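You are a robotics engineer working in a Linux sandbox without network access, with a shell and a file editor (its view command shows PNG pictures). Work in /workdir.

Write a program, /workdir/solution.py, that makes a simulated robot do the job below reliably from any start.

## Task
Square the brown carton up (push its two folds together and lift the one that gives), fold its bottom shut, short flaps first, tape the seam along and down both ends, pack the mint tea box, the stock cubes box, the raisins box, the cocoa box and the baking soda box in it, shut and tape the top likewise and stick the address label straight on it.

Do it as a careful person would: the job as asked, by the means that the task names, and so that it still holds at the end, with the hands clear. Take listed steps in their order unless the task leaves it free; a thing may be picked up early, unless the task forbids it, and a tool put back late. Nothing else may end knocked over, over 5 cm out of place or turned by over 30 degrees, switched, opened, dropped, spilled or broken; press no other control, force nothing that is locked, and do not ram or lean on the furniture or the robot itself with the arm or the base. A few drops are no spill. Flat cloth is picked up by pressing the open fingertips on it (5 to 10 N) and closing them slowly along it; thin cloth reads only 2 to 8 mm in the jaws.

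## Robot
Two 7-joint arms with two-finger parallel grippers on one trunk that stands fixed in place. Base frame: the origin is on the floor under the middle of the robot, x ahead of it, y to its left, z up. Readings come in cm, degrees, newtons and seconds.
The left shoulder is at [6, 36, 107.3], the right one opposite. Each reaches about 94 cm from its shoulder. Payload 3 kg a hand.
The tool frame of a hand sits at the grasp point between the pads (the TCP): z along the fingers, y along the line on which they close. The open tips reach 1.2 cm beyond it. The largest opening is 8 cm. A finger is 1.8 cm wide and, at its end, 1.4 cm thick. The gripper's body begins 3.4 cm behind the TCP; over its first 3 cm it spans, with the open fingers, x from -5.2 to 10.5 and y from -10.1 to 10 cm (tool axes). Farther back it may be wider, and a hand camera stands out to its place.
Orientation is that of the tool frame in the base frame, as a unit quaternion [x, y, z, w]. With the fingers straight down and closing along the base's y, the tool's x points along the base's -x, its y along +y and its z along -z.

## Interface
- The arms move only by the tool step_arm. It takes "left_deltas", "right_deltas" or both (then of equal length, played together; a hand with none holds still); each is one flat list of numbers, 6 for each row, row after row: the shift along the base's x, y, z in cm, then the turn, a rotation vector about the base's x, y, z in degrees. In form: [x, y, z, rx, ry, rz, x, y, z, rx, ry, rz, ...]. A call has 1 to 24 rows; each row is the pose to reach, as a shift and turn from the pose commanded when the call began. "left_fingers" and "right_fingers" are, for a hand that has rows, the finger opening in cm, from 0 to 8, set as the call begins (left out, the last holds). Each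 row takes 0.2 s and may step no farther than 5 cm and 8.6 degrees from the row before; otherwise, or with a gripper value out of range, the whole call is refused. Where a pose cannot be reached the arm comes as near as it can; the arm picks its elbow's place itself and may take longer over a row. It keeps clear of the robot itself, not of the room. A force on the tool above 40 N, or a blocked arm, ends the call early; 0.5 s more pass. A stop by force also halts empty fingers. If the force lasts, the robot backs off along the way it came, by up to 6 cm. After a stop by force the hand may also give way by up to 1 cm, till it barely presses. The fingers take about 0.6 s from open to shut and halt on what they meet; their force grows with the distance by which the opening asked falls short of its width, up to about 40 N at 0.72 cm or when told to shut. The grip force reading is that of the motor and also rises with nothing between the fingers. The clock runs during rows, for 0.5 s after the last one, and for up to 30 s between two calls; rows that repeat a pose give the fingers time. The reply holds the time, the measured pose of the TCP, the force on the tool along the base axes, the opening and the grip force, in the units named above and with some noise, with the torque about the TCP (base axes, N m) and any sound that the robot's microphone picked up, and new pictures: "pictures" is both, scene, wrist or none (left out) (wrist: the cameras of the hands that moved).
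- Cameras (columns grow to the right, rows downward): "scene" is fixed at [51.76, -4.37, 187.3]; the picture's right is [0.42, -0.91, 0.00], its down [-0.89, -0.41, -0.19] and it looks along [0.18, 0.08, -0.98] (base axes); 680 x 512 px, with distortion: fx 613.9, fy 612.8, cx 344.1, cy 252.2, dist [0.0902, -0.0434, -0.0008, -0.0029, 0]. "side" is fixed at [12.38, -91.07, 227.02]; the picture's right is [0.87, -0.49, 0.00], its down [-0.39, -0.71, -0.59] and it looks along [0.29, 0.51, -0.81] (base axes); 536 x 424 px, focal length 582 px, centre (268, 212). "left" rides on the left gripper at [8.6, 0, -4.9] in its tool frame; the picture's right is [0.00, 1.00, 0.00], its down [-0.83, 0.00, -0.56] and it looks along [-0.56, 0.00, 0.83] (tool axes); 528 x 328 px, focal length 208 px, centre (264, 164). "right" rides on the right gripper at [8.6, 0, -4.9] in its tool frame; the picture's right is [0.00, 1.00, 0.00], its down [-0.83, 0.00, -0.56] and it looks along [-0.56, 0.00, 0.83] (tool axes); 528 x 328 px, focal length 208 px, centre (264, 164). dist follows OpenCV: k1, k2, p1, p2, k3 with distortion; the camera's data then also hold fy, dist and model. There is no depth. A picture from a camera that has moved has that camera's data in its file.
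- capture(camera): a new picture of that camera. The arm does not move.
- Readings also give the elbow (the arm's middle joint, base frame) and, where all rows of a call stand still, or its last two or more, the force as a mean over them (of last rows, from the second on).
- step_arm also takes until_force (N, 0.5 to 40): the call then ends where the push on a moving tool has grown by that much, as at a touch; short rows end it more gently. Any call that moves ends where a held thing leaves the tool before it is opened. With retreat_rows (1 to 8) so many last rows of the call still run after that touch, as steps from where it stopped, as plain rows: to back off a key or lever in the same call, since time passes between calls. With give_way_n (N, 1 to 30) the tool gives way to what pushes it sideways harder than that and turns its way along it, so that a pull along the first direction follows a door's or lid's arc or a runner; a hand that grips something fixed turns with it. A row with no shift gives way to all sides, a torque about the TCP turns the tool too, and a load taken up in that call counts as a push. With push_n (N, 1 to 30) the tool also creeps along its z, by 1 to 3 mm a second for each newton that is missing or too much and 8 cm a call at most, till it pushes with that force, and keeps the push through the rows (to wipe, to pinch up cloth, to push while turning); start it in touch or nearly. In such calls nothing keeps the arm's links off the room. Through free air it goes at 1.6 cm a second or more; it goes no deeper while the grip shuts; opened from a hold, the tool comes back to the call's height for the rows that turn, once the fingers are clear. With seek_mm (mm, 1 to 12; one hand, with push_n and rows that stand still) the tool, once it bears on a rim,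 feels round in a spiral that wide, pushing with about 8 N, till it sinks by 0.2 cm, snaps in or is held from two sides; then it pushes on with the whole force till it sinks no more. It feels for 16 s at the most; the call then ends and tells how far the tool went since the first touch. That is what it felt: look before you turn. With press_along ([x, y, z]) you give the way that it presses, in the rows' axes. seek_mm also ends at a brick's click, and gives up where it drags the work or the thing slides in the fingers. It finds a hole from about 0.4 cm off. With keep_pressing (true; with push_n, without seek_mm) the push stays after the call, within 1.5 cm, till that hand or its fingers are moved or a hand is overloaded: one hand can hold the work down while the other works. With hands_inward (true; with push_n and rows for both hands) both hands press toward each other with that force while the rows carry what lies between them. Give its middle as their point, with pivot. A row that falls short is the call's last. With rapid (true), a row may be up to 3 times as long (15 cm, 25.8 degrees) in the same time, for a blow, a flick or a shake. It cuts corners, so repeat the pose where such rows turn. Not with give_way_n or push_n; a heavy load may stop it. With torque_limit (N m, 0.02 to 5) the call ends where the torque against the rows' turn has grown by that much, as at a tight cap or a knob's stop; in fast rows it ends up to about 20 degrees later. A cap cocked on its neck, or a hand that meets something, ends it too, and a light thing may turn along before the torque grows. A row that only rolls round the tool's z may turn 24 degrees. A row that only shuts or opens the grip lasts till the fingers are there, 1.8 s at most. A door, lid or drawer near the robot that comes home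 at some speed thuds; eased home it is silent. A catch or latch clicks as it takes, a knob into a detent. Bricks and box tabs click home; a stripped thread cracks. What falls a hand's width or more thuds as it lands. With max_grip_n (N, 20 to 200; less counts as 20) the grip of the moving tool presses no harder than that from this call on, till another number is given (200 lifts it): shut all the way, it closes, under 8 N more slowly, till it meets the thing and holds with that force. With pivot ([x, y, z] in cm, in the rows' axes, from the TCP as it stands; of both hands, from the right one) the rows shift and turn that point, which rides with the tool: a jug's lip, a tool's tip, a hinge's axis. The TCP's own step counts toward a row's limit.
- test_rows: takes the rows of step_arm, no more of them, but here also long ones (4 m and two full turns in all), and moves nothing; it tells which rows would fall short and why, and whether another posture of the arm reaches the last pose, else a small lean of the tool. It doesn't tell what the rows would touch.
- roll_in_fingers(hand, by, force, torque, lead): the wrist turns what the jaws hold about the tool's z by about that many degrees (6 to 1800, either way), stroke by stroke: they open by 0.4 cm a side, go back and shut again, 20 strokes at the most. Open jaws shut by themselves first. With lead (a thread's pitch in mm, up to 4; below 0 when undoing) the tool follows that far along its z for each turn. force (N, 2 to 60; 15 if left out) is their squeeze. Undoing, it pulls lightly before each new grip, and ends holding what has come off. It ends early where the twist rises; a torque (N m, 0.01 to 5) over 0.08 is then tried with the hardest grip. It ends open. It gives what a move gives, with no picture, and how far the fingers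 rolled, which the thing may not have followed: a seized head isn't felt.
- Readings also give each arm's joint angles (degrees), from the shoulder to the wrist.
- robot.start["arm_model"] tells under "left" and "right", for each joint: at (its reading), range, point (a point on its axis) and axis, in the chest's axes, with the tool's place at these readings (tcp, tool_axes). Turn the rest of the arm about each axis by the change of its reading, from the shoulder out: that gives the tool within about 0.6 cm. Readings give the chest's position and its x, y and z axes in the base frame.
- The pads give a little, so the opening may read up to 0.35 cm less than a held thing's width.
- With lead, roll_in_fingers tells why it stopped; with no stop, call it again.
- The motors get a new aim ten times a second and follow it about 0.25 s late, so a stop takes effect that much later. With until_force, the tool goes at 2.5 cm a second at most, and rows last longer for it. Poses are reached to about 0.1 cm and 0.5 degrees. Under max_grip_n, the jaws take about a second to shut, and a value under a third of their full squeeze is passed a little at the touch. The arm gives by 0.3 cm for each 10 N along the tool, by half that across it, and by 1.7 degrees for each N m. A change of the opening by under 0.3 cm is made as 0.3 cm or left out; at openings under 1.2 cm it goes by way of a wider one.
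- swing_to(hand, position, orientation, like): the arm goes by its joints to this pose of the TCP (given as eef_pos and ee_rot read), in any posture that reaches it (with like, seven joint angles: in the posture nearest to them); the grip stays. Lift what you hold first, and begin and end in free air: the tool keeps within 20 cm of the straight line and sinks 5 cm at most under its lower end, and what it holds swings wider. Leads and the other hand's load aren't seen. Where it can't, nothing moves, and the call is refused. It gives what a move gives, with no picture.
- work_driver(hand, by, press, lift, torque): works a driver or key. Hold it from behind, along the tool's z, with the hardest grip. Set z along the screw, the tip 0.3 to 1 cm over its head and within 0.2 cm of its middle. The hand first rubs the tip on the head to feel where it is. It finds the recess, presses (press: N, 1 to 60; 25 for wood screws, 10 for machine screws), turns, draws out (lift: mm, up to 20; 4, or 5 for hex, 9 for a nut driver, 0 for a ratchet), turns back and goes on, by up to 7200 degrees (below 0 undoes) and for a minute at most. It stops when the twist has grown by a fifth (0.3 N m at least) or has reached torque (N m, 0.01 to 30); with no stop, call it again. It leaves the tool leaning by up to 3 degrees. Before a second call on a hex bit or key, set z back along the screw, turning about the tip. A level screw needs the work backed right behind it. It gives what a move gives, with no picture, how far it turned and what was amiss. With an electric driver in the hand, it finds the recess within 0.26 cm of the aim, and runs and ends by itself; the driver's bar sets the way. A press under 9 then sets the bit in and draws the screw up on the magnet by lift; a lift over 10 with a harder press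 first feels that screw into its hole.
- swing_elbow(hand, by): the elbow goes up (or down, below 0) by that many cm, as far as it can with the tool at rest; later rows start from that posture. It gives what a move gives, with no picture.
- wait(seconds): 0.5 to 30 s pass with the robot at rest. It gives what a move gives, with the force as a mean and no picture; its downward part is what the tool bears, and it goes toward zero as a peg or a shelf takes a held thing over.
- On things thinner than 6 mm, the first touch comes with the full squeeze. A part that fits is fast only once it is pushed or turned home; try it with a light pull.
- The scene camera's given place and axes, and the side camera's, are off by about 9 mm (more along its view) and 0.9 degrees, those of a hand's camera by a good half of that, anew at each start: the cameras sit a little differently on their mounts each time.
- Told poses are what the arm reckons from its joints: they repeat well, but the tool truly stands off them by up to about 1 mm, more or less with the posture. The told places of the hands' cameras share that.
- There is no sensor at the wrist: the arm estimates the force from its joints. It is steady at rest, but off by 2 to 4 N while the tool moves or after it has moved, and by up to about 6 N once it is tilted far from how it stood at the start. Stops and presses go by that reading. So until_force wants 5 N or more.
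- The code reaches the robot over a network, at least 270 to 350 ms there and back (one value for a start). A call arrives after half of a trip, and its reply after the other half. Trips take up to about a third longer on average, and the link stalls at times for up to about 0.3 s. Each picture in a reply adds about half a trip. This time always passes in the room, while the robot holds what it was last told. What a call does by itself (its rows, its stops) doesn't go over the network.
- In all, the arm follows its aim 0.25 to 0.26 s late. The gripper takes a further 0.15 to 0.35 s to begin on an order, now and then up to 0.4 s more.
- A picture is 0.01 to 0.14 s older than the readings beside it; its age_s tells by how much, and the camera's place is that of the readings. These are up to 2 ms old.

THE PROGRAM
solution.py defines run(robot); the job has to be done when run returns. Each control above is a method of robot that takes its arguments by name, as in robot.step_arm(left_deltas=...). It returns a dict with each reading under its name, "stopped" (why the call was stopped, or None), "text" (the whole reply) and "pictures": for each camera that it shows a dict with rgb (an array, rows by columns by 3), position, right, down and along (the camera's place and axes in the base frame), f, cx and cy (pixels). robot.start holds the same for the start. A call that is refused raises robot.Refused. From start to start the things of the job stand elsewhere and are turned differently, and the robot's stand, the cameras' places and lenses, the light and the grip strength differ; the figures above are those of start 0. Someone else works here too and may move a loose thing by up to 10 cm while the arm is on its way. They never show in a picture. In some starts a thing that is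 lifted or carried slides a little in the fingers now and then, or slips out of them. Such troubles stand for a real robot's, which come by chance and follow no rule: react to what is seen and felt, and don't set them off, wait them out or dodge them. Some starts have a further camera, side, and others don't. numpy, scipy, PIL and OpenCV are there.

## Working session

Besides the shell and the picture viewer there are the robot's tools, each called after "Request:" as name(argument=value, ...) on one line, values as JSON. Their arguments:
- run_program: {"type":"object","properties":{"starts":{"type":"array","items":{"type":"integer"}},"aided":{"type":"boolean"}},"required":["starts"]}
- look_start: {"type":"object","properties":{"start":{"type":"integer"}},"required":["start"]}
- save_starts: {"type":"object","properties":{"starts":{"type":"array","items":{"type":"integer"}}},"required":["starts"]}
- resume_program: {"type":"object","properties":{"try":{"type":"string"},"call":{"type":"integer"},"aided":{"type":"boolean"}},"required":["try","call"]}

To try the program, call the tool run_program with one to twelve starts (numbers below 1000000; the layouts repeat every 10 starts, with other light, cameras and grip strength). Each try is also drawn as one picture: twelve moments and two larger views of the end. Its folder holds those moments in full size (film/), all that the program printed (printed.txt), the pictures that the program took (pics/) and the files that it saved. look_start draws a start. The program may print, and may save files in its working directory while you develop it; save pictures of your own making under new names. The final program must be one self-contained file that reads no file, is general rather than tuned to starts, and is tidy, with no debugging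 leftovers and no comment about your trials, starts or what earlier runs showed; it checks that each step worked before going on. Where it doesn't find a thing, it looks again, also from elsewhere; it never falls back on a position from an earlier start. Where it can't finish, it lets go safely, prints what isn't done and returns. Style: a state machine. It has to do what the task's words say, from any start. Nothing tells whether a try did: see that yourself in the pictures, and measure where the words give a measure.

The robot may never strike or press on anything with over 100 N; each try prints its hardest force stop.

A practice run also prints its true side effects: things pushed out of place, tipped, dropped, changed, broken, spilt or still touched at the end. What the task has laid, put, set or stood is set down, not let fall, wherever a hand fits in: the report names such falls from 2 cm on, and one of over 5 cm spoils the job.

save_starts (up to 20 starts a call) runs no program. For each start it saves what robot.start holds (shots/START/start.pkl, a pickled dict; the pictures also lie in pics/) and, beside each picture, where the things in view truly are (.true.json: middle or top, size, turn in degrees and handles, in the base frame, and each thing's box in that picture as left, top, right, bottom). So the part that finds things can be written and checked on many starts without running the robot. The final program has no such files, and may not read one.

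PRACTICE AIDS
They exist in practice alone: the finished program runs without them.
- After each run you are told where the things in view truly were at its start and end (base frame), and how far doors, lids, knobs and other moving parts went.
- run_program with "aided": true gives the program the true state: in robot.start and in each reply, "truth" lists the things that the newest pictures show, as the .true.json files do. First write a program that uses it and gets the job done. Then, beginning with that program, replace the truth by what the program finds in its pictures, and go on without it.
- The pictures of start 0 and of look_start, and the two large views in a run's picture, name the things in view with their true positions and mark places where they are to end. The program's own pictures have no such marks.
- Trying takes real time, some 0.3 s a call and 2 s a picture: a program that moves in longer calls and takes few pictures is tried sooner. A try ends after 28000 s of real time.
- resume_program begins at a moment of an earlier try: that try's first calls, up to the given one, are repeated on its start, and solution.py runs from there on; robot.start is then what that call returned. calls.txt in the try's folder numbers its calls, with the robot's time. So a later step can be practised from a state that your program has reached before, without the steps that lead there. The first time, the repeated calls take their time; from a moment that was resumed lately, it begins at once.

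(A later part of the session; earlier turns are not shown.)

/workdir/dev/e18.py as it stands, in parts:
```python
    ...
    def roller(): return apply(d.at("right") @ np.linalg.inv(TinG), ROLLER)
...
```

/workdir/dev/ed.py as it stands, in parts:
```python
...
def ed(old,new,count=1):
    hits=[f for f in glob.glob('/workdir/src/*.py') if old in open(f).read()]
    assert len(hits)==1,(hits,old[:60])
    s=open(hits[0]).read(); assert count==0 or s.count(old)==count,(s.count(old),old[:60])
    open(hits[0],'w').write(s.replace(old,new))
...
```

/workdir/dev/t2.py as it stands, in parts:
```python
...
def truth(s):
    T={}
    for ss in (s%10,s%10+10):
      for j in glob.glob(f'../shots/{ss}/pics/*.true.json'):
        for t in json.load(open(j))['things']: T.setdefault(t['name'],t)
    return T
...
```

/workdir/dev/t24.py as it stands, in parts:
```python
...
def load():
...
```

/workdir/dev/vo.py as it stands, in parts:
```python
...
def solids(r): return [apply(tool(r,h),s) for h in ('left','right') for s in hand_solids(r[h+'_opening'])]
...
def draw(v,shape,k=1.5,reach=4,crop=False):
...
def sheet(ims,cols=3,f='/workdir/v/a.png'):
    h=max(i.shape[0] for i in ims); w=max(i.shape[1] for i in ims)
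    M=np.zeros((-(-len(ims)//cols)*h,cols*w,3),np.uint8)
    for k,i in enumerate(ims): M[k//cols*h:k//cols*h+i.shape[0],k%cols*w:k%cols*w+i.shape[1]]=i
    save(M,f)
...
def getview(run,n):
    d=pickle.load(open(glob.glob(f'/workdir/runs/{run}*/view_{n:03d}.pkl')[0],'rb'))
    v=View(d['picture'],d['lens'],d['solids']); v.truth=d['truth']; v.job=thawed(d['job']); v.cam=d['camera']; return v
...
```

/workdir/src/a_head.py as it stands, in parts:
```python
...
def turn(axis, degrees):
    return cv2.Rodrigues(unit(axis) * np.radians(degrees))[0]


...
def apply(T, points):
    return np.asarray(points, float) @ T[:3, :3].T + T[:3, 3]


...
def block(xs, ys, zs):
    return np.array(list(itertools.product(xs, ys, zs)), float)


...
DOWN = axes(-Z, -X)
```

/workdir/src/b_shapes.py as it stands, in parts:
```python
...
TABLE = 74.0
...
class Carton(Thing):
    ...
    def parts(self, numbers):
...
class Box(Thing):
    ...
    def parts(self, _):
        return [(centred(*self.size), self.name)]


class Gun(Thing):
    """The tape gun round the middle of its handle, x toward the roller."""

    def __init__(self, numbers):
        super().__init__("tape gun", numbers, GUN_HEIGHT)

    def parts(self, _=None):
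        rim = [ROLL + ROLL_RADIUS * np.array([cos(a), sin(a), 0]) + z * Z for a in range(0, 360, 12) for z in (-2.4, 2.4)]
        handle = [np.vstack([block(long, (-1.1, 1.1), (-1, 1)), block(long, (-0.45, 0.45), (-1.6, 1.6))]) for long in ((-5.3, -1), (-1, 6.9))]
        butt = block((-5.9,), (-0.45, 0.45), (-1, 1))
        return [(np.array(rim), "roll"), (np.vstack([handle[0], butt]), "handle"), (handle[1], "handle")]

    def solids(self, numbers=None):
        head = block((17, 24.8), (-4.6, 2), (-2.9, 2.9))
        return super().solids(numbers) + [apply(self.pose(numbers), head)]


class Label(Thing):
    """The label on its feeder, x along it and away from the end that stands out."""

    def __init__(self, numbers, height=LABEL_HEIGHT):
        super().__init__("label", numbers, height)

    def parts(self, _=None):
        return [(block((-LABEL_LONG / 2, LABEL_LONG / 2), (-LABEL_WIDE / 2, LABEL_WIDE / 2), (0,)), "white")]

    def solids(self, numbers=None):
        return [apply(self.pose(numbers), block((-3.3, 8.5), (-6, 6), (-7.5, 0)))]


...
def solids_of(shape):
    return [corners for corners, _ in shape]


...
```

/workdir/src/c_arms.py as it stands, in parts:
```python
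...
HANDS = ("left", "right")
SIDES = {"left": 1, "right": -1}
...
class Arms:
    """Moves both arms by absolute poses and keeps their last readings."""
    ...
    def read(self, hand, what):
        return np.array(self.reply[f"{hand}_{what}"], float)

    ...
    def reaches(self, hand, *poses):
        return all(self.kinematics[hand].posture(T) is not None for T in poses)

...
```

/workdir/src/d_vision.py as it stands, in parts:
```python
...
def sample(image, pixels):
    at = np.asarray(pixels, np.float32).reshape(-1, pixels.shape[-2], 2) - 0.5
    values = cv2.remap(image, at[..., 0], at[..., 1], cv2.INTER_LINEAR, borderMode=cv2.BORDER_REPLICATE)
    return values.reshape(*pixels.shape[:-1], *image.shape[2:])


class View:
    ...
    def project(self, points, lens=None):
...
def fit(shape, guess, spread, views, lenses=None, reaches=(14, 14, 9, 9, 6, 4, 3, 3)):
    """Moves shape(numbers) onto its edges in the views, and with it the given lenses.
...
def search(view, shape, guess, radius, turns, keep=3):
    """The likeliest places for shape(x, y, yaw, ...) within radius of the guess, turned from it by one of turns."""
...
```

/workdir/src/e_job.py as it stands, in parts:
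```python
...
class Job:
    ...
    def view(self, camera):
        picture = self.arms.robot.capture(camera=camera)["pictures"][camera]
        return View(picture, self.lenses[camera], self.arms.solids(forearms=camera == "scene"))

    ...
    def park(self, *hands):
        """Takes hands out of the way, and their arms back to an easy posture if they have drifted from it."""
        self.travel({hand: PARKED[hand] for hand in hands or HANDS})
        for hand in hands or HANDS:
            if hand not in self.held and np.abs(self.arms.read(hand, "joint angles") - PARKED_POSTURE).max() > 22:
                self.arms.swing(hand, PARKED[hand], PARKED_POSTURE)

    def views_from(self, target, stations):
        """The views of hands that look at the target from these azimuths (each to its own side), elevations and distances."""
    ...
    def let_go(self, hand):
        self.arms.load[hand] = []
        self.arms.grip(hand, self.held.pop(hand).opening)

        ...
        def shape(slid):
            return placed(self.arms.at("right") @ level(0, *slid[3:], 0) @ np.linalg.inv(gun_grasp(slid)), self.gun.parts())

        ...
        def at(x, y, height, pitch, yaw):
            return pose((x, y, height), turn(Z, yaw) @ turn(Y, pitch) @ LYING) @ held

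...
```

```bash
cd /workdir; cat src/d_vision.py; cat dev/build.py; cat dev/vo.py
```

```text
# ------------------------------------------------------------------------------------------------------------ vision

LENS_SPREADS = {"scene": [0.6, 0.6, 1.2, 0.8, 0.8, 0.8, 0.003], "left": [0.03, 0.4, 0.8, 0.6, 0.6, 0.6, 0.001]}
LENS_SPREADS["right"] = LENS_SPREADS["left"]
LIKELY, SURE = 0.4, 0.65


def balanced(rgb):
    """The picture with its colour cast taken out."""
    pixels = rgb[::4, ::4].reshape(-1, 3).astype(np.float32)
    pixels = pixels[(pixels.min(axis=1) > 35) & (pixels.max(axis=1) < 235)]
    casts, grey = np.log(pixels / pixels[:, 1:2]), np.zeros(3)
    for window in (0.3, 0.2, 0.15, 0.1):
        near = casts[np.abs(casts - grey).max(axis=1) < window]
        grey = np.median(near, axis=0) if len(near) > 50 else grey
    return rgb / np.exp(grey - grey.mean()).astype(np.float32)


def sample(image, pixels):
    at = np.asarray(pixels, np.float32).reshape(-1, pixels.shape[-2], 2) - 0.5
    values = cv2.remap(image, at[..., 0], at[..., 1], cv2.INTER_LINEAR, borderMode=cv2.BORDER_REPLICATE)
    return values.reshape(*pixels.shape[:-1], *image.shape[2:])


class View:
    """A picture and its camera. lens is that camera's error (shift, turn, zoom), shared by all its views."""

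    def __init__(self, picture, lens, robot_solids):
        self.rgb = balanced(np.asarray(picture["rgb"]))
        self.lens, self.robot_solids = lens, robot_solids
        self.told = pose(picture["position"], axes(picture["along"], np.array(picture["right"])))
        self.focal = np.array([picture["f"], picture.get("fy", picture["f"])], float)
        self.centre = np.array([picture["cx"], picture["cy"]], float)
        self.dist = np.array(picture.get("dist", np.zeros(5)), float)
        self.size = np.array(self.rgb.shape[1::-1])
        red, green, blue = np.moveaxis(self.rgb, 2, 0)
        self.light = self.rgb.mean(axis=2)
        self.chroma = (red - (green + blue) / 2 + 0.866j * (green - blue)) / (self.light + 20)
        self.tints = {}

    def local(self, points, lens=None):
        lens = self.lens if lens is None else lens
        return ((points - self.told[:3, 3]) @ self.told[:3, :3] - lens[:3]) @ cv2.Rodrigues(np.radians(lens[3:6]))[0]

    def project(self, points, lens=None):
        p = self.local(np.asarray(points, float), lens)
        x, y = np.moveaxis(p[..., :2] / np.maximum(p[..., 2:], 0.5), -1, 0)
        k1, k2, p1, p2, k3 = self.dist
        r2 = np.minimum(x * x + y * y, 1.0)
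        radial = 1 + r2 * (k1 + r2 * (k2 + r2 * k3))
        bent = [x * radial + 2 * p1 * x * y + p2 * (r2 + 2 * x * x), y * radial + 2 * p2 * x * y + p1 * (r2 + 2 * y * y)]
        return np.stack(bent, axis=-1) * self.focal * (1 + (self.lens if lens is None else lens)[6]) + self.centre

    def paint(self, solids):
        mask = np.zeros(self.rgb.shape[:2], np.float32)
        for corners in solids:
            if self.local(corners)[:, 2].max() > 4:
                hull = cv2.convexHull(np.clip(self.project(corners) - 0.5, -4000, 4000).astype(np.float32))
                cv2.fillConvexPoly(mask, np.round(hull * 16).astype(np.int32), 1.0, shift=4)
        return mask

    def open_pixels(self):
        """1 where the robot does not stand in the way."""
        mask = 1 - cv2.dilate(self.paint(self.robot_solids), np.ones((13, 13)))
        mask[:3], mask[-3:], mask[:, :3], mask[:, -3:] = 0, 0, 0, 0
        return mask

    def tint(self, name):
        """How much each pixel looks like the named thing, from 0 to about 0.6."""
        if name not in self.tints:
            if name == "white":
                score = np.moveaxis(self.rgb, 2, 0).min(axis=0) / 300
            else:
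                turned = self.chroma * np.exp(-1j * np.radians(HUES[name]))
                score = np.clip((turned.real - 1.5 * np.abs(turned.imag)) * (3 if name in PALE else 1), 0, 0.6)
            if name in BOXES:
                score = cv2.morphologyEx(score, cv2.MORPH_CLOSE, cv2.getStructuringElement(cv2.MORPH_ELLIPSE, (15, 15)))
            self.tints[name] = score.astype(np.float32)
        return self.tints[name]

    def outline(self, shape, spacing=5.0):
        """Points on the shape's visible outline: two corners and a share between them, the normal and the part."""
        found, first = [np.zeros((0, 6))], 0
        for index, (corners, _) in enumerate(shape):
            if self.local(corners)[:, 2].min() > 1:
                at = self.project(corners)
                hull = cv2.convexHull(at.astype(np.float32), returnPoints=False)[:, 0]
                for a, b in zip(hull, np.roll(hull, -1)):
                    edge = at[b] - at[a]
                    count = min(int(np.hypot(*edge) / spacing + 0.6), 80)
                    if count:
                        row = np.array([first + a, first + b, 0, *unit([edge[1], -edge[0]]), index])
                        found.append(row + np.outer((np.arange(count) + 0.5) / count, np.eye(6)[2]))
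            first += len(corners)
        found = np.vstack(found)
        if not len(found):
            return found
        at = self.project(along_edges(np.vstack(solids_of(shape)), found))
        covered = sample(self.paint(solids_of(shape)), at[:, None] + found[:, None, 3:5] * [[1.5], [3.0]])
        return found[(covered.max(axis=1) < 0.5) & (sample(self.open_pixels(), at) > 0.5)]

    def edges(self, shape, reach):
        """The outline's points, where the picture has its edge within reach pixels of each, and whether it has one."""
        points = self.outline(shape)
        if not len(points):
            return points, np.zeros((0, 2)), np.zeros(0, bool)
        at, normal = self.project(along_edges(np.vstack(solids_of(shape)), points)), points[:, 3:5]
        steps = np.arange(-reach - 2, reach + 2.1, 0.5)
        lines = at[:, None] + steps[:, None] * normal[:, None]
        tints = np.array([tint for _, tint in shape])[points[:, 5].astype(int)]
        profile = np.zeros(lines.shape[:2])
        for name in set(tints):
            rows = tints == name
            beside = normal[rows, None, ::-1] * [1.3, -1.3]
            profile[rows] = sum(sample(self.tint(name), lines[rows] + k * beside) for k in (-1, 0, 1)) / 3
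        sums = np.cumsum(np.pad(profile, ((0, 0), (1, 0))), axis=1)
        inside, outside = (sums[:, 4:-5] - sums[:, :-9]) / 4, (sums[:, 9:] - sums[:, 5:-4]) / 4
        drop = inside - outside
        best = np.argmax(drop * np.exp(-0.5 * (steps[4:-4] / reach) ** 2), axis=1)
        near = np.clip(best[:, None] + np.arange(-3, 4), 0, drop.shape[1] - 1)
        weights = np.take_along_axis(drop, near, axis=1)
        weights = np.maximum(weights - 0.6 * weights.max(axis=1, keepdims=True), 1e-9)
        offset = (steps[4:-4][near] * weights).sum(axis=1) / weights.sum(axis=1)
        rows = np.arange(len(points))
        clear = (drop[rows, best] > 0.1) & (outside[rows, best] < 0.7 * inside[rows, best])
        return points, at + offset[:, None] * normal, clear


def along_edges(corners, points):
    a, b = corners[points[:, 0].astype(int)], corners[points[:, 1].astype(int)]
    return a + points[:, 2:3] * (b - a)


def fit(shape, guess, spread, views, lenses=None, reaches=(14, 14, 9, 9, 6, 4, 3, 3)):
    """Moves shape(numbers) onto its edges in the views, and with it the given lenses.

    Returns the numbers and the share of the visible outline that lies on an edge.
    """
    count, spread = len(guess), np.concatenate([spread] + [LENS_SPREADS[camera] for camera in lenses or {}])
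    lenses = list((lenses or {}).values())
    expected = np.concatenate([guess, *lenses]).astype(float)
    state = expected.copy()
    slots = [next((count + 7 * k for k, lens in enumerate(lenses) if lens is view.lens), None) for view in views]

    def misses(numbers, seen):
        corners = np.vstack(solids_of(shape(numbers[:count])))
        return np.concatenate([
            ((view.project(along_edges(corners, points[clear]), slot and numbers[slot:slot + 7]) - edge[clear])
             * points[clear, 3:5]).sum(axis=1) for view, slot, (points, edge, clear) in zip(views, slots, seen)])

    for reach in reaches:
        seen = [view.edges(shape(state[:count]), reach) for view in views]
        miss = misses(state, seen)
        if len(miss) < 12:
            return np.array(guess, float), 0.0
        slopes = np.column_stack([(misses(state + 1e-3 * step, seen) - miss) / 1e-3 for step in np.diag(spread)])
        step = np.zeros(len(state))
        for scale in np.linspace(reach / 2, reach / 5, 4):
            weights = 0.3 / (1 + ((miss + slopes @ step) / scale) ** 2) ** 2
            step = -np.linalg.solve(slopes.T @ (slopes * weights[:, None]) + np.eye(len(state)),
                                    slopes.T @ (weights * miss) + (state - expected) / spread)
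        state += step * spread
        for k, lens in enumerate(lenses):
            lens[:] = state[count + 7 * k:count + 7 * k + 7]
    middle = np.vstack(solids_of(shape(state[:count]))).mean(axis=0)
    allowed = np.repeat([max(1.5, 0.25 * view.focal[0] / np.linalg.norm(view.local(middle))) for view in views],
                        [clear.sum() for _, _, clear in seen])
    return state[:count], np.sum(np.abs(miss + slopes @ step) < allowed) / sum(len(points) for points, _, _ in seen)


def search(view, shape, guess, radius, turns, keep=3):
    """The likeliest places for shape(x, y, yaw, ...) within radius of the guess, turned from it by one of turns."""
    cell, around = 0.5, np.array(guess[:2])
    corners = np.vstack(solids_of(shape(guess)))
    height = corners[:, 2].mean()
    eye = apply(view.told, view.lens[:3])
    half, shifts = int((np.abs(corners[:, :2] - around).max() * 1.5 + 3) / cell), int(radius / cell)
    ticks = np.arange(-half - shifts, half + shifts + 1) * cell
    grid = np.stack(np.broadcast_arrays(around[0] + ticks, around[1] + ticks[:, None], height), axis=-1)
    pixels = view.project(grid)
    seen = sample(view.open_pixels(), pixels) * (view.local(grid)[..., 2] > 1)
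    maps = {tint: ((sample(view.tint(tint), pixels) - 0.15) * seen).astype(np.float32) for _, tint in shape(guess)}
    scores = []
    for by in turns:
        masks = {tint: np.zeros((2 * half + 1,) * 2, np.float32) for tint in maps}
        for part, tint in shape([*around, guess[2] + by, *guess[3:]]):
            cast = eye + (part - eye) * (eye[2] - height) / np.maximum(eye[2] - part[:, 2:], 3)
            cv2.fillConvexPoly(masks[tint], cv2.convexHull(np.round((cast[:, :2] - around) / cell + half).astype(np.int32)), 1)
        whole = np.max(list(masks.values()), axis=0)
        rings = {tint: cv2.dilate(mask, np.ones((7, 7))) * (1 - whole) for tint, mask in masks.items()}
        scores.append(sum(cv2.matchTemplate(maps[tint], masks[tint] / max(masks[tint].sum(), 1) - rings[tint] / max(rings[tint].sum(), 1),
                                            cv2.TM_CCORR) for tint in maps) / len(maps))
    scores, places = np.array(scores), []
    for _ in range(keep):
        k, row, column = np.unravel_index(np.argmax(scores), scores.shape)
        if scores[k, row, column] > 0.08:
            places.append((np.array([*(around + (np.array([column, row]) - shifts) * cell), guess[2] + turns[k], *guess[3:]]),
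                           scores[k, row, column]))
        scores[:, max(row - 8, 0):row + 9, max(column - 8, 0):column + 9] = 0
    return places


def centre_on_fingers(views):
    """Sets a hand camera's sideways error by the middle between its open fingers' black pads."""
    view, pads = views[0], apply(np.linalg.inv(CAMERA), [0.5, 0, 0.3])
    column, row = view.project(apply(view.told, pads))
    light = np.max([cv2.GaussianBlur(other.light, (0, 0), 1) for other in views], axis=0)
    light = cv2.morphologyEx(light, cv2.MORPH_CLOSE, np.ones((11, 11)))
    darkest, middle = light[int(row) - 25:int(row) + 25].min(axis=0), int(column)
    limit = (darkest.min() + np.median(darkest[middle - 50:middle + 50])) / 2
    inner = [middle + 0.5 + side * (50 + np.argmax(darkest[middle + 50 * side::side] < limit)) for side in (-1, 1)]
    if 5.5 < (inner[1] - inner[0]) * pads[2] / view.focal[0] < 9:
        view.lens[0] += (column - np.mean(inner)) * view.local(apply(view.told, pads))[2] / view.focal[0]


def locate(thing, views, radius, taken):
    """Finds the thing where it was thought to be or else within radius of there, but not in the room that is taken."""
    numbers, support = fit(thing.shape, thing.numbers, thing.spread, views)
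    for view in views:
        if support > SURE:
            break
        for place, _ in search(view, thing.shape, thing.numbers, radius, thing.turns):
            if clearance([np.array([[*place[:2], TABLE + 0.5]])], taken) > 1:
                found = fit(thing.shape, place, thing.spread, views)
                numbers, support = max((numbers, support), found, key=lambda fitted: fitted[1])
    if support > LIKELY:
        thing.numbers = numbers
    return support > LIKELY


def bare_places(carton, views):
    """How many places along the seam and down the ends are seen without tape, which is redder than the card beside it."""
    places = [((x, 0, TOP), Z) for x in range(-10, 11, 2)]
    places += [((end * END, 0, TOP - depth), end * X) for end in (-1, 1) for depth in (1.5, 3.7)]
    bare = 0
    for point, normal in places:
        across, contrasts = apply(carton.pose(), point + np.outer((-1, 0, 1, -5, -4, 4, 5), Y)), []
        for view in views:
            pixels = view.project(across)
            if unit(view.told[:3, 3] - across[1]) @ carton.pose()[:3, :3] @ normal > 0.3 and sample(view.open_pixels(), pixels).min() > 0.5:
                red, _, blue = np.log(sample(view.rgb, pixels) + 8).T
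                contrasts.append(np.median((red - blue)[:3]) - np.median((red - blue)[3:]))
        bare += max(contrasts, default=1) < 0.18
    return bare


def front_edge(view, things):
    """The x of the table's front edge: the line across which the colour changes most."""
    xs = np.arange(42, 64, 0.25)
    pixels = view.project(np.stack(np.broadcast_arrays(xs, np.arange(-50, 40.0)[:, None], TABLE), axis=-1))
    bare = view.open_pixels() * (1 - cv2.dilate(view.paint([solid for thing in things for solid in thing.solids()]), np.ones((7, 7))))
    colours, seen = np.log(sample(view.rgb, pixels) + 10), sample(bare, pixels) > 0.5
    changes, usable = colours[:, 4:] - colours[:, :-4], seen[:, 4:] & seen[:, :-4]
    strength = [np.median(np.linalg.norm(cv2.blur(changes[usable[:, k], k], (1, 5)), axis=1)) if usable[:, k].sum() > 10 else 0
                for k in range(len(xs) - 4)]
    return xs[2 + int(np.argmax(strength))]

#!/usr/bin/env python3
"""build.py [final] | [resume=run:call] [stop=a,b] [start=name] [patch=code] [quiet]"""
import sys,glob,re,base64,zlib,py_compile
src=''.join(open(f).read() for f in sorted(glob.glob('/workdir/src/[a-z]_*.py')))
o=dict(a.split('=',1) if '=' in a else (a,1) for a in sys.argv[1:])
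if o.get('patch','').startswith('@'): o['patch']=open(o['patch'][1:]).read()
if 'final' not in o:
    states=re.findall(r'    def (\w+)\(self\):',src[src.index('    # States'):src.index('    # The machine')])
    res=''
    if 'resume' in o:
        run,call=o['resume'].split(':')
        f=sorted(glob.glob(f'/workdir/runs/{run}*/state_{int(call):03d}_*.pkl') if call.isdigit() else glob.glob(f'/workdir/runs/{run}*/state_*_{call}.pkl'))[-1]
        print(f); res=base64.b64encode(zlib.compress(open(f,'rb').read())).decode()
    import pickle; src+=f"\nMODEL={pickle.load(open('/workdir/shots/1/start.pkl','rb'))['arm_model']!r}"
    src+=f"\nSTATES_={states!r}\nRESUME={res!r}\nSTOP={o.get('stop','').split(',')!r}\nSTART={o.get('start')!r}\nPATCH={o.get('patch','')!r}\nVERBOSE={'quiet' not in o}\n"+open('/workdir/dev/hook.py').read()
open('/workdir/solution.py','w').write(src); py_compile.compile('/workdir/solution.py',doraise=True)
import pickle,glob,json,sys,time
from PIL import Image
for f in sorted(glob.glob('/workdir/src/[a-e]_*.py')): exec(compile(open(f).read(),f,'exec'))
np.set_printoptions(precision=2, suppress=True, linewidth=200)
def save(im,f='/workdir/v/a.png'): Image.fromarray(np.clip(np.asarray(im),0,255).astype(np.uint8)).save(f)
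def tool(r,h): return pose(r[h+'_eef_pos'],Rotation.from_quat(r[h+'_ee_rot']).as_matrix())
def solids(r): return [apply(tool(r,h),s) for h in ('left','right') for s in hand_solids(r[h+'_opening'])]
def views_of(run,lens,pat='*'):
    out=[]
    for f in sorted(glob.glob(f'/workdir/runs/{run}/snap_{pat}.pkl')):
        s=pickle.load(open(f,'rb')); cam=list(s['pictures'])[0]
        if cam=='side': continue
        v=View(s['pictures'][cam],lens[cam],solids(s['reading'])); v.cam=cam; v.truth={t['name']:t for t in s.get('truth',[])}; out.append(v)
    return out
def draw(v,shape,k=1.5,reach=4,crop=False):
    im=cv2.resize(np.clip(v.rgb*(0.6+0.4*v.open_pixels()[...,None]),0,255).astype(np.uint8),None,fx=k,fy=k,interpolation=cv2.INTER_CUBIC)
    pts,edge,clear=v.edges(shape,reach)
    at=v.project(along_edges(np.vstack([c for c,_ in shape]),pts))
    for a,e,c in zip(at,edge,clear):
        d=np.linalg.norm(a-e)
        cv2.circle(im,tuple(int(x*16) for x in a*k-0.5),20,(0,255,0) if c and d<1.5 else (255,0,0),-1,cv2.LINE_AA,4)
        if c and d>0.7: cv2.line(im,tuple(int(x*16) for x in a*k-0.5),tuple(int(x*16) for x in (a+(e-a)*4)*k-0.5),(0,255,255),1,cv2.LINE_AA,4)
    if crop and len(at):
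        lo=np.maximum(at.min(0)*k-25,0).astype(int); hi=(at.max(0)*k+25).astype(int); im=im[lo[1]:hi[1],lo[0]:hi[0]]
    return im
def sheet(ims,cols=3,f='/workdir/v/a.png'):
    h=max(i.shape[0] for i in ims); w=max(i.shape[1] for i in ims)
    M=np.zeros((-(-len(ims)//cols)*h,cols*w,3),np.uint8)
    for k,i in enumerate(ims): M[k//cols*h:k//cols*h+i.shape[0],k%cols*w:k%cols*w+i.shape[1]]=i
    save(M,f)
def newlens(): return {c:np.zeros(7) for c in ('scene','left','right')}
def thawed(o):
    if isinstance(o, tuple) and len(o) == 3 and isinstance(o[0], str) and o[0] == "obj":
        t = object.__new__(globals()[o[1]]); t.__dict__.update({k: thawed(v) for k, v in o[2].items()}); return t
    if isinstance(o, list): return [thawed(v) for v in o]
    if isinstance(o, dict): return {k: thawed(v) for k, v in o.items()}
    return o
def getview(run,n):
    d=pickle.load(open(glob.glob(f'/workdir/runs/{run}*/view_{n:03d}.pkl')[0],'rb'))
    v=View(d['picture'],d['lens'],d['solids']); v.truth=d['truth']; v.job=thawed(d['job']); v.cam=d['camera']; return v
def getstate(run,name,k=-1): return thawed(pickle.load(open(sorted(glob.glob(f'/workdir/runs/{run}*/state_*_{name}.pkl'))[k],'rb'))[2])
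```

```bash
cd /workdir; cat dev/hook.py; cat dev/st.sh dev/lg.sh; dev/st.sh 089_start30; dev/lg.sh 089_start30 96 125 220
```

```text
# ---- development only
import sys, pickle, base64, time, traceback, zlib
np.set_printoptions(precision=1, suppress=True, linewidth=200)
class Proxy:
    def __init__(self, robot, calls=0):
        self.r, self.calls, self.start, self.Refused, self.truth = robot, calls, robot.start, robot.Refused, {}
        self.log = open("log.txt", "w")
    def __getattr__(self, name):
        f = getattr(self.r, name)
        def g(**kw):
            try: out = f(**kw)
            except self.Refused as e:
                self.calls += 1; self.log.write(f"#{self.calls} {name} REFUSED {e}\n"); raise
            self.calls += 1
            for t in out.get("truth", []) or []: self.truth[t["name"]] = t
            s = f"#{self.calls} {name} " + " ".join(f"{k}={v}" for k, v in kw.items() if "deltas" not in k and k not in ("position", "orientation", "like"))
            if name != "capture":
                s += f" t={out['clock']}"
                for h in HANDS:
                    if h + "_deltas" in kw or kw.get("hand") == h or name == "wait":
                        s += f" |{h[0]} n={len(kw.get(h + '_deltas', [])) // 6} p={np.array(out[h+'_eef_pos'])} F={np.array(out[h+'_wrist_force'])} M={np.round(out[h+'_moment'],2).tolist()} o={out[h+'_opening']} q={np.round(out[h+'_joint angles']).astype(int).tolist()}"
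                s += " " + " ; ".join(l[:200] for l in out["text"].split("\n") if l and not l.startswith(("clock", "left_", "right_", "chest", "left joints", "right joints")))
            self.log.write(s + "\n"); self.log.flush()
            return out
        return g
_view = Job.view
def view(self, camera):
    P = self.arms.robot
    picture = P.capture(camera=camera)["pictures"][camera]
    solids = self.arms.solids(forearms=camera == "scene")
    pickle.dump(dict(picture=picture, camera=camera, solids=solids, lens=self.lenses[camera].copy(), truth=dict(P.truth), job=frozen(self)), open(f"view_{P.calls:03d}.pkl", "wb"))
    return View(picture, self.lenses[camera], solids)
Job.view = view
_fit = fit
def fit(shape, guess, spread, views, *a, **k):
    out = _fit(shape, guess, spread, views, *a, **k)
    if PROXY: PROXY.log.write(f"    fit {getattr(getattr(shape, '__self__', None), 'name', '?')} {len(views)} views {np.array(guess)} -> {out[0]} {out[1]:.2f}\n")
    return out
def frozen(o):
    if isinstance(o, (Job, Thing, Arms, Kinematics)):
        return ("obj", type(o).__name__, {k: frozen(v) for k, v in o.__dict__.items() if k not in ("robot", "reply")})
    if isinstance(o, Held): return ("held2", o.thing.name, (o.grasp, o.width, o.opening))
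    if isinstance(o, list): return [frozen(v) for v in o]
    if isinstance(o, dict): return {k: frozen(v) for k, v in o.items()}
    return o
def thawed(o):
    if isinstance(o, tuple) and len(o) == 3 and isinstance(o[0], str) and o[0] == "obj":
        t = object.__new__(globals()[o[1]]); t.__dict__.update({k: thawed(v) for k, v in o[2].items()}); return t
    if isinstance(o, list): return [thawed(v) for v in o]
    if isinstance(o, dict): return {k: thawed(v) for k, v in o.items()}
    return o
PROXY = None
class Halt(BaseException): pass
def watch(name):
    method = getattr(Job, name)
    def state(self):
        P = self.arms.robot
        pickle.dump((name, P.calls, frozen(self)), open(f"state_{P.calls:03d}_{name}.pkl", "wb"))
        if name in STOP and P.calls > FIRST: raise Halt
        P.log.write(f"== {name}\n"); t0 = time.process_time()
        try:
            return method(self)
        except Trouble as e:
            P.log.write(f"!! {e}\n"); raise
        finally:
            flaps = {"".join(w[0] for w in n.split()[2:]): round(t["now"]) for n, t in P.truth.items() if "now" in t and "carton" in n}
            P.log.write(f"   carton {self.carton.numbers} {flaps} cpu {time.process_time() - t0:.1f}\n")
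    state.__name__, state.__doc__ = name, method.__doc__
    setattr(Job, name, state)
for _name in STATES_: watch(_name)
def run(robot):
    global PROXY, FIRST
    if RESUME:
        name, FIRST, job = pickle.loads(zlib.decompress(base64.b64decode(RESUME)))
        PROXY = Proxy(robot, FIRST); job = thawed(job)
        job.arms.robot, job.arms.reply = PROXY, robot.start
        if "clock" not in robot.start: job.arms.reply = robot.wait(seconds=0.5); PROXY.calls += 1
        job.held = {h: Held(next(t for t in job.things() if t.name == v[1]), *v[2]) for h, v in job.__dict__.get("held", {}).items()}
        for h, v in job.held.items():
            if abs(v.grasp[2, 3]) > 40: v.grasp = np.linalg.inv(v.thing.pose()) @ v.grasp
        name = START or name
        PROXY.start = dict(job.arms.reply, arm_model=MODEL); fresh = Job(PROXY)
        job.arms.kinematics = fresh.arms.kinematics
        for a, b in [(job, fresh), (job.arms, fresh.arms), (job.gun, fresh.gun), (job.label, fresh.label), (job.carton, fresh.carton)] + [(box, Box(box.name, box.numbers)) for box in job.boxes + job.packed]:
            for k, v in b.__dict__.items(): a.__dict__.setdefault(k, v)
    else:
        PROXY = Proxy(robot); job, name, FIRST = Job(PROXY), "survey", 0
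    try:
        exec(PATCH, globals() | dict(job=job))
        job.run(getattr(job, name))
    except Halt: print("halted")
    except Exception: print(' < '.join(f'{f.name}:{f.line[:60]}' for f in traceback.extract_tb(sys.exc_info()[2])[::-1][:5]), repr(sys.exc_info()[1]))
#!/bin/bash
# st.sh run : states and troubles
for d in /workdir/runs/$1*; do echo -n "$(basename $d): "; awk '/^#[0-9]+ /{n=substr($1,2)+0} /^== /{printf "%s@%d ",$2,n} /^!! /{printf "[!!%d] ",n}' $d/log.txt; echo; done
#!/bin/bash
# lg.sh run(048_start0) from-call to-call [width] [q] : compact log
awk -v a=$2 -v b=$3 '/^#[0-9]+ /{n=substr($1,2)+0} n>=a&&n<=b' /workdir/runs/$1*/log.txt | grep -v " capture " | grep -v "^   carton" | sed -E 's/ t=[0-9.]+//; s/step_arm //; s/ +/ /g; s/\[ /[/g; s/left_fingers/lf/; s/right_fingers/rf/; s/stops so far: [0-9]+ ;//; s/\((left|right) hand\): the force on the tool changed.*/TOUCH/; s/out of reach, approached as far as the arm can/OOR/; s/the commanded pose.*//; s/ n=[0-9]+//g; s/\. /.0 /g; s/\(1 is at the shoulder\)//' | sed -E "s/ o=[0-9.]+//g; s/\\.0 \\]/.0]/g" | ( case "$5" in q) sed -E 's/ M=\[[^]]*\]//g';; m) sed -E 's/ q=\[[^]]*\]//g';; *) sed -E 's/ [qM]=\[[^]]*\]//g';; esac ) | cut -c1-${4:-220}
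089_start30: survey@0 make_room@14 slide_flat@24 make_room@34 slide_flat@34 square_up@34 stand_up@51 fold_short_flaps@70 fold_long_flaps@80 take_gun@91 tape@98 [!!102] 
#96 until_force=10 |r p=[76.5 -23.8 77.0] F=[-0.1 -0.1 -0.5] 
#97 rf=0.0 |r p=[76.5 -23.9 76.9] F=[0.5 0.7 -0.1] 
#98 |r p=[76.5 -23.8 79.6] F=[0.4 -0.2 0.2] 
== tape
#99 |r p=[81.4 -22.4 104.8] F=[0.1 -0.3 -8.7] 
#100 |r p=[81.4 -22.4 104.9] F=[0.1 0.0 -8.8] 
#101 swing_elbow hand=right by=25 |r p=[81.4 -22.3 104.8] F=[0.2 -0.2 -6.8] right hand OOR: row 1
 fit ? 1 views [0 0 0 0 0] -> [0.1 2.6 -8.1 -0.1 0.9] 0.71
 fit ? 1 views [0 0 0 0 5] -> [-0.1 2.5 -9.1 -0.1 1.6] 0.73
 fit ? 1 views [0 0 0 0 -5] -> [0.1 2.8 -6.8 -0.1 0.1] 0.95
!! the gun has slid in the fingers
#103 |l p=[36.0 34.0 106.] F=[-0.2 0.9 0.1] 
#104 |r p=[78.8 -23.2 93.4] F=[0.5 0.6 -2.4] stopped in row 13 (right hand): the held thing left the tool; 
```

```bash
cd /workdir; ls runs/089_start30; ls runs/089_start30/film; tail -20 runs/089_start30/printed.txt; cat runs/089_start30/calls.txt | tail -12 | cut -c1-200
```

```text
calls.txt
film
film.png
log.txt
pics
printed.txt
solution.py
state_000_survey.pkl
state_014_make_room.pkl
state_024_slide_flat.pkl
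state_034_make_room.pkl
state_034_slide_flat.pkl
state_034_square_up.pkl
state_051_stand_up.pkl
state_070_fold_short_flaps.pkl
state_080_fold_long_flaps.pkl
state_091_take_gun.pkl
state_098_tape.pkl
view_002.pkl
view_004.pkl
view_005.pkl
view_007.pkl
view_008.pkl
view_010.pkl
view_011.pkl
view_013.pkl
view_014.pkl
view_016.pkl
view_026.pkl
view_032.pkl
view_033.pkl
view_034.pkl
view_036.pkl
view_049.pkl
view_050.pkl
view_051.pkl
view_058.pkl
view_068.pkl
view_069.pkl
view_070.pkl
view_072.pkl
view_078.pkl
view_079.pkl
view_080.pkl
view_082.pkl
view_089.pkl
view_090.pkl
view_091.pkl
view_094.pkl
view_102.pkl
00_0s.png
01_17s.png
02_39s.png
03_57s.png
04_68s.png
05_98s.png
06_116s.png
07_130s.png
08_156s.png
09_187s.png
10_210s.png
11_239s.png
tape: the gun has slid in the fingers
Giving up: a move ended early: stopped in row 13 (right hand): the held thing left the tool; the commanded pose is now the measured one
Not done: tape its bottom; pack the boxes; fold its top shut; tape its top; stick the label on
93 217.5 s step_arm
94 217.8 s capture
95 219.6 s step_arm
96 221.8 s step_arm
97 223.9 s step_arm
98 225.3 s step_arm
99 231.1 s step_arm
100 232.1 s step_arm
101 233.9 s swing_elbow
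102 234.2 s capture
103 235.6 s step_arm
104 239.0 s step_arm
```

View /workdir/runs/089_start30/film/11_239s.png

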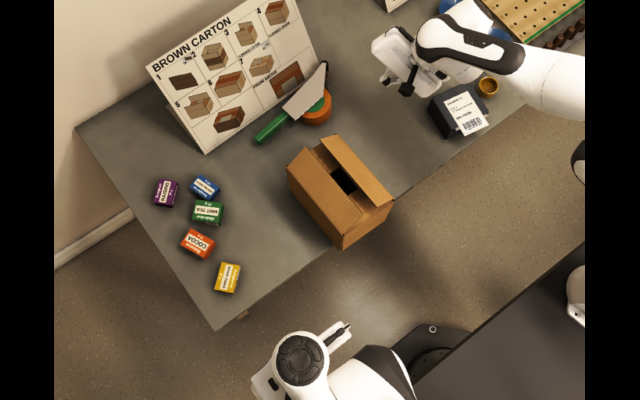

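```bash
cd /workdir/dev; python3 - <<'E'
import json,glob
for s in range(10):
    t=json.load(open(glob.glob(f'/workdir/shots/{s}/pics/*scene*.true.json')[0]))
    t=t if isinstance(t,list) else t.get('things',t)
    if s==0: print([x['name'] for x in t]); print([x for x in t if 'gun' in x['name'] or 'sheet' in x['name'] or 'instr' in x['name']])
    print(s,[(x['name'][:9],x.get('middle') or x.get('top'),x.get('turn')) for x in t if any(k in x['name'] for k in ('gun','sheet','instr','label','feeder'))])
E
cat > p12.py <<'E'
job.arms.aim={h:job.arms.at(h) for h in HANDS}
job.let_go("right"); job.park()
job.view("scene")
for st in ({"left":(140,50,40),"right":(140,50,40)},{"right":(165,62,32)},{"right":(110,50,34)}):
    job.views_from(np.array([85,-12,77.]),st); job.park()
print(job.arms.robot.truth.get("tape gun"))
raise Halt
E
./build.py resume=089_start30:98 patch=@p12.py
```

```text
['mint tea box', 'brown carton inside', 'stock cubes box', 'raisins box', 'cocoa box', 'baking soda box', 'address label', 'brown carton back bottom flap', 'brown carton right bottom flap', 'brown carton back wall', 'brown carton front bottom flap', 'brown carton left bottom flap', 'brown carton back top flap', 'brown carton left wall', 'label feeder', 'green tape gun']
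[{'name': 'green tape gun', 'centre': [80.2, -22.5, 76.9], 'size': [30.7, 12.5, 5.8], 'yaw': -4.0, 'tilt': 0, 'foot_top_z': [74.0, 79.8], 'handles': [[70.8, -23.6, 76.9]], 'box': [464, 214, 569, 358]}]
0 [('address l', None, None), ('label fee', None, None), ('green tap', None, None)]
1 [('address l', None, None), ('green tap', None, None), ('label fee', None, None)]
2 [('address l', None, None), ('green tap', None, None), ('label fee', None, None)]
3 [('address l', None, None), ('label fee', None, None), ('green tap', None, None)]
4 [('address l', None, None)]
5 [('address l', None, None), ('green tap', None, None)]
6 [('address l', None, None), ('green tap', None, None), ('label fee', None, None)]
7 [('address l', None, None)]
8 [('address l', None, None), ('green tap', None, None), ('label fee', None, None)]
9 [('address l', None, None), ('green tap', None, None), ('label fee', None, None)]
/workdir/runs/089_start30/state_098_tape.pkl
```

Request:
resume_program(try="runs/089_start30", call=104, aided=true)

```text
start 30: the program ran to its end; ended at 269 s after 13 calls; force stops 0; side effects: none; picture: runs/090_start30/film.png
truly, at the start (base frame, cm): brown carton middle [72.5, 9.3, 74.2], turned -103.0 degrees; mint tea box middle [76.3, 29.6, 76.0], turned 160.0 degrees; brown carton inside top [68.2, 10.3, 81.8], turned -103.0 degrees; stock cubes box middle [65.1, 37.7, 75.3], turned 131.0 degrees; raisins box middle [93.8, 38.0, 75.6], turned -46.0 degrees; cocoa box middle [76.9, 38.8, 76.0], turned 24.0 degrees; baking soda box middle [88.9, 29.0, 75.5], turned 17.0 degrees; address label middle [62.3, -39.7, 81.5], turned -101.0 degrees; brown carton back bottom flap middle [60.5, -3.4, 75.1], turned to 0.0 degrees (shut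 90.0, open 0.0); brown carton back wall middle [69.1, -5.4, 75.1], turned to 178.0 degrees (shut 90.0, open 0.0); brown carton front bottom flap middle [63.8, 11.2, 74.2], turned to 0.0 degrees (shut 90.0, open 0.0); brown carton back top flap middle [77.8, -7.3, 75.1], turned to 0.0 degrees (shut 90.0, open 0.0); brown carton left bottom flap middle [65.0, 14.6, 74.8], turned to 0.0 degrees (shut 90.0, open 0.0); label feeder middle [64.9, -40.1, 77.7], turned -101.0 degrees; green tape gun middle [80.2, -22.5, 76.9], turned -4.0 degrees; brown carton left wall middle [73.3, 12.7, 74.8], turned to 2.0 degrees (shut 90.0, open 0.0)
truly, at the end (base frame, cm): brown carton middle [64.5, 10.4, 86.6], turned -179.0 degrees; mint tea box middle [82.5, 32.1, 76.0], turned 46.0 degrees; brown carton inside top [64.7, 2.8, 91.1], turned -179.0 degrees; stock cubes box middle [65.1, 37.7, 75.3], turned 131.0 degrees; raisins box middle [93.8, 38.0, 75.6], turned -46.0 degrees; cocoa box middle [76.9, 38.8, 76.0], turned 24.0 degrees; baking soda box middle [88.9, 29.0, 75.5], turned 17.0 degrees; address label middle [62.3, -39.7, 81.5], turned -101.0 degrees; brown carton right bottom flap middle [57.0, 2.4, 91.1], turned to 93.5 degrees (shut 90.0, open 0.0); brown carton right wall middle [53.2, 2.5, 86.6], turned to 87.4 degrees (shut 90.0, open 0.0); brown carton front bottom flap middle [64.6, 7.5, 94.1], turned to 51.0 degrees (shut 90.0, open 0.0); label feeder middle [64.9, -40.1, 77.7], turned -101.0 degrees; brown carton back bottom flap middle [64.1, -2.0, 94.1], turned to 50.8 degrees (shut 90.0, open 0.0); brown carton back wall middle [64.2, -4.9, 86.6], turned to 92.6 degrees (shut 90.0, open 0.0)
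truly, parts that move: brown carton back bottom flap turns from 90 (shut) to 0 (open) degrees: 0 at the start, -2.3 to 88.1 on the way, 50.8 at the end; brown carton back wall turns from 90 (shut) to 0 (open) degrees: 178 at the start, 45 to 178 on the way, 92.6 at the end; brown carton front bottom flap turns from 90 (shut) to 0 (open) degrees: 0 at the start, -1.4 to 88.7 on the way, 51 at the end; brown carton back top flap turns from 90 (shut) to 0 (open) degrees: 0 at the start, -0.2 to 1.4 on the way, -0.2 at the end; brown carton left bottom flap turns from 90 (shut) to 0 (open) degrees: 0 at the start, 0 to 153.9 on the way, 93 at the end; brown carton left wall turns from 90 (shut) to 0 (open) degrees: 2 at the start, 2 to 135 on the way, 87.4 at the end; brown carton left top flap turns from 90 (shut) to 0 (open) degrees: 0 at the start, 0 to 0 on the way, -0 at the end; brown carton front top flap turns from 90 (shut) to 0 (open) degrees: 0 at the start, -0.9 to 0.9 on the way, 0.6 at the end
None
halted
```

```bash
cd /workdir/dev; ls ../runs/090_start30/*.pkl; cat sh.py | head -20; python3 sh.py 090_start30 100-120 0.8 3
```

```text
../runs/090_start30/view_101.pkl
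../runs/090_start30/view_103.pkl
../runs/090_start30/view_104.pkl
../runs/090_start30/view_107.pkl
../runs/090_start30/view_110.pkl
exec(open('/workdir/dev/vo.py').read())
run=sys.argv[1]; ns=sorted(int(f[-7:-4]) for f in glob.glob(f'/workdir/runs/{run}*/view_*.pkl'))
a=sys.argv[2]
ns=[n for n in ns if int(a.split('-')[0])<=n<=int(a.split('-')[1])] if '-' in a else [int(n) for n in a.split(',')]
k=float(sys.argv[3]) if len(sys.argv)>3 else 0.75
vs=[getview(run,n) for n in ns]; print([(n,v.cam) for n,v in zip(ns,vs)])
sheet([cv2.resize(np.clip(v.rgb if v.cam!='scene' else v.rgb[90:418,80:608],0,255).astype(np.uint8),None,fx=k,fy=k,interpolation=cv2.INTER_AREA if k<1 else cv2.INTER_CUBIC) for v in vs],cols=int(sys.argv[4]) if len(sys.argv)>4 else 3)
[(101, 'scene'), (103, 'left'), (104, 'right'), (107, 'right'), (110, 'right')]
```

View /workdir/v/a.png

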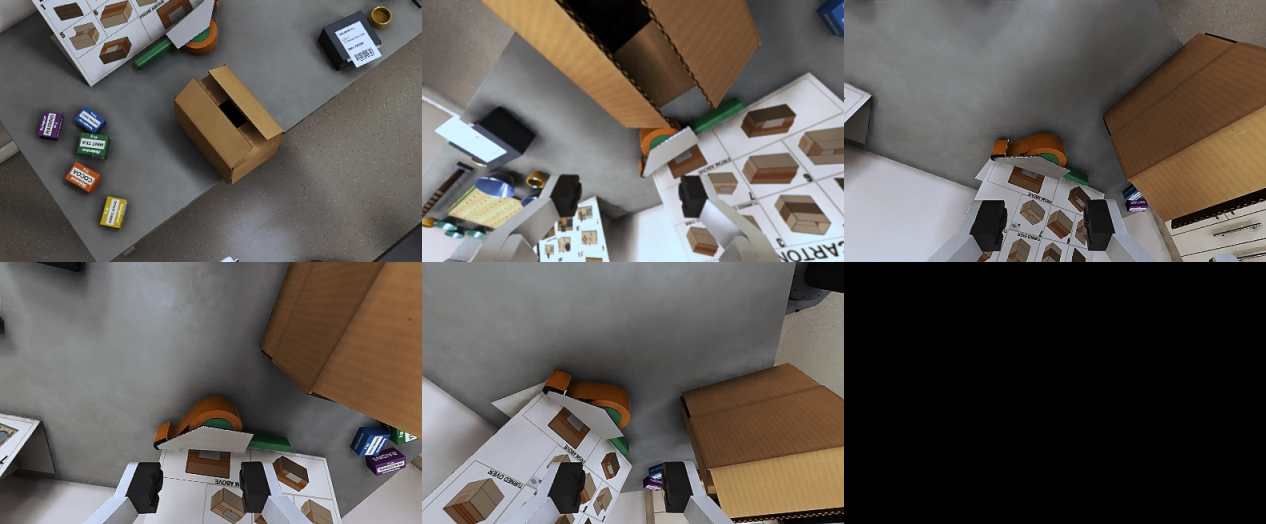

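```bash
cd /workdir/dev; cat ed.py; python3 - <<'E'
from ed import *
ed('''class Label(Thing):''','''class FallenGun(Gun):
    """The tape gun in any attitude: after the yaw come its pitch, its roll and how far it is off the table."""
    turns = range(0, 360, 10)
    attitudes = [(pitch, roll, 0) for pitch in (-15, 0, 20, 45) for roll in range(0, 360, 45)]

    def __init__(self, numbers):
        super().__init__(numbers)
        self.spread = np.array([2.0, 2.0, 8.0, 10.0, 20.0, 1.0])
        self.corners = np.vstack(solids_of(self.parts()) + self.HEAD)

    def pose(self, numbers=None):
        x, y, yaw, pitch, roll, lift = self.numbers if numbers is None else numbers
        R = turn(Z, yaw) @ turn(Y, pitch) @ turn(X, roll)
        return pose((x, y, TABLE + lift - (self.corners @ R[2]).min()), R)


class Label(Thing):''')
ed('''    """The tape gun round the middle of its handle, x toward the roller."""
''','''    """The tape gun round the middle of its handle, x toward the roller. It lies on the plate at its -z side."""
    HEAD = [block((17, 24.8), (-4.6, 2), (-2.9, 2.9))]
''')
ed('''        head = block((17, 24.8), (-4.6, 2), (-2.9, 2.9))
        return super().solids(numbers) + [apply(self.pose(numbers), head)]''','''        return super().solids(numbers) + [apply(self.pose(numbers), solid) for solid in self.HEAD]''')
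E
cat > t28.py <<'E'
exec(open('/workdir/dev/vo.py').read())
run=sys.argv[1]; vs=[getview(run,int(n)) for n in sys.argv[2].split(',')]
g=FallenGun([76,-12,0,0,0,0]); t0=time.time()
places=sorted((p for a in g.attitudes for p in search(vs[0],g.shape,[76,-12,0,*a],32,g.turns,keep=2)),key=lambda p:-p[1])[:12]
print('search',time.time()-t0)
res=[(fit(g.shape,p,g.spread,vs,reaches=(20,20,14,14,9,9,6,4,3,3)),p,s) for p,s in places]
print('fit',time.time()-t0)
for (n,s),p,sc in sorted(res,key=lambda r:-r[0][1])[:int(sys.argv[3]) if len(sys.argv)>3 else 12]: print(p.round(0),round(sc,2),'->',n.round(1),round(s,2))
g.numbers=max(res,key=lambda r:r[0][1])[0][0]
pickle.dump(g.numbers,open('/tmp/g.pkl','wb'))
sheet([draw(v,g.shape(),k=2.5,crop=True) for v in vs],cols=len(vs))
E
python3 t28.py 090_start30 101,107,110
```

```text
import glob
def ed(old,new,count=1):
    hits=[f for f in glob.glob('/workdir/src/*.py') if old in open(f).read()]
    assert len(hits)==1,(hits,old[:60])
    s=open(hits[0]).read(); assert count==0 or s.count(old)==count,(s.count(old),old[:60])
    open(hits[0],'w').write(s.replace(old,new))
def between(a,b,new):
    hits=[f for f in glob.glob('/workdir/src/*.py') if a in open(f).read()]
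    assert len(hits)==1,(hits,a)
    s=open(hits[0]).read(); i=s.index(a); j=s.index(b,i+1) if b else len(s)
    open(hits[0],'w').write(s[:i]+new+s[j:])
search 1.4335761070251465
fit 2.9458515644073486
[ 93.   6. 260.   0. 135.   0.] 0.22 -> [ 94.5   4.3 270.3  -2.  177.2  -0.1] 0.62
[ 94.   4. 270.   0. 180.   0.] 0.23 -> [ 94.4   4.4 270.9  -2.7 182.    0.4] 0.61
[ 94.   5. 260. -15. 180.   0.] 0.22 -> [ 94.5   4.4 270.4  -3.5 183.8   0.3] 0.61
[ 94.   5. 260. -15. 135.   0.] 0.21 -> [ 94.6   4.3 270.   -2.6 177.7   0.1] 0.61
[ 90.   6. 270.  20. 180.   0.] 0.19 -> [ 93.8   4.6 273.9   1.7 181.8  -0. ] 0.56
[ 92.   6. 270.   0. 225.   0.] 0.22 -> [ 93.5   4.3 269.   -7.  233.   -2.1] 0.45
[ 94.   4. 260. -15. 225.   0.] 0.22 -> [ 93.6   4.4 265.8 -11.  241.   -1.8] 0.43
[ 92.   5. 260.   0. 270.   0.] 0.2 -> [ 93.5   4.5 262.7 -13.5 249.9  -1.4] 0.43
[ 93.   4. 250. -15. 270.   0.] 0.21 -> [ 93.4   4.5 258.  -17.2 258.8  -0.5] 0.4
[ 94.   6. 280. -15.   0.   0.] 0.2 -> [ 94.1   4.3 268.7 -10.4   5.1   0.4] 0.37
[ 94.   4. 280.   0.   0.   0.] 0.2 -> [ 94.3   4.3 273.2  -3.6  13.9   0.1] 0.34
[ 89.   7. 270.  20. 135.   0.] 0.21 -> [ 90.    6.3 278.1  19.3 161.5  -0.1] 0.21
```

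View /workdir/v/a.png

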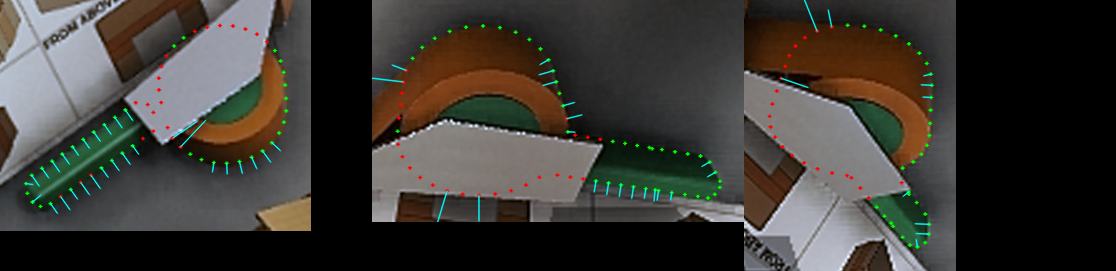

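```bash
cd /workdir/dev; cat > t29.py <<'E'
exec(open('/workdir/dev/vo.py').read())
g=FallenGun(pickle.load(open('/tmp/g.pkl','rb')))
ims=[]
for n in (101,107):
    v=getview('090_start30',n)
    xs=np.arange(-8,28,0.07); ys=np.arange(10,-8,-0.07)
    P=np.stack(np.broadcast_arrays(xs,ys[:,None],-2.9),-1)
    im=np.clip(sample(v.rgb,v.project(apply(g.pose(),P))),0,255).astype(np.uint8).copy()
    for x in range(-5,28,5): cv2.line(im,(int((x+8)/0.07),0),(int((x+8)/0.07),999),(255,255,0),1)
    for y in range(-5,10,5): cv2.line(im,(0,int((10-y)/0.07)),(999,int((10-y)/0.07)),(255,255,0),1)
    ims.append(im)
sheet(ims,2)
st=pickle.load(open('/workdir/shots/0/start.pkl','rb'))
class R: start=st
A=Arms(R)
for hand,ys in (("right",(-30,-15,0,10)),("left",(0,10,20))):
  for y in ys:
    out=[]
    for lean in (0,15,30,45,60,75):
        az=np.degrees(np.arctan2(y-36*SIDES[hand],85))
        xs=[x for x in range(70,105) if A.reaches(hand,pose((x,y,79),turn(Z,az)@turn(Y,-lean)@DOWN))]
        out.append(max(xs,default=0))
    print(hand,y,out)
E
python3 t29.py
```

```text
right -30 [85, 90, 93, 95, 94, 0]
right -15 [83, 88, 91, 93, 92, 0]
right 0 [77, 82, 86, 88, 87, 0]
right 10 [71, 77, 81, 83, 82, 0]
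left 0 [77, 82, 86, 88, 87, 0]
left 10 [81, 86, 90, 91, 91, 0]
left 20 [84, 89, 92, 94, 93, 0]
```

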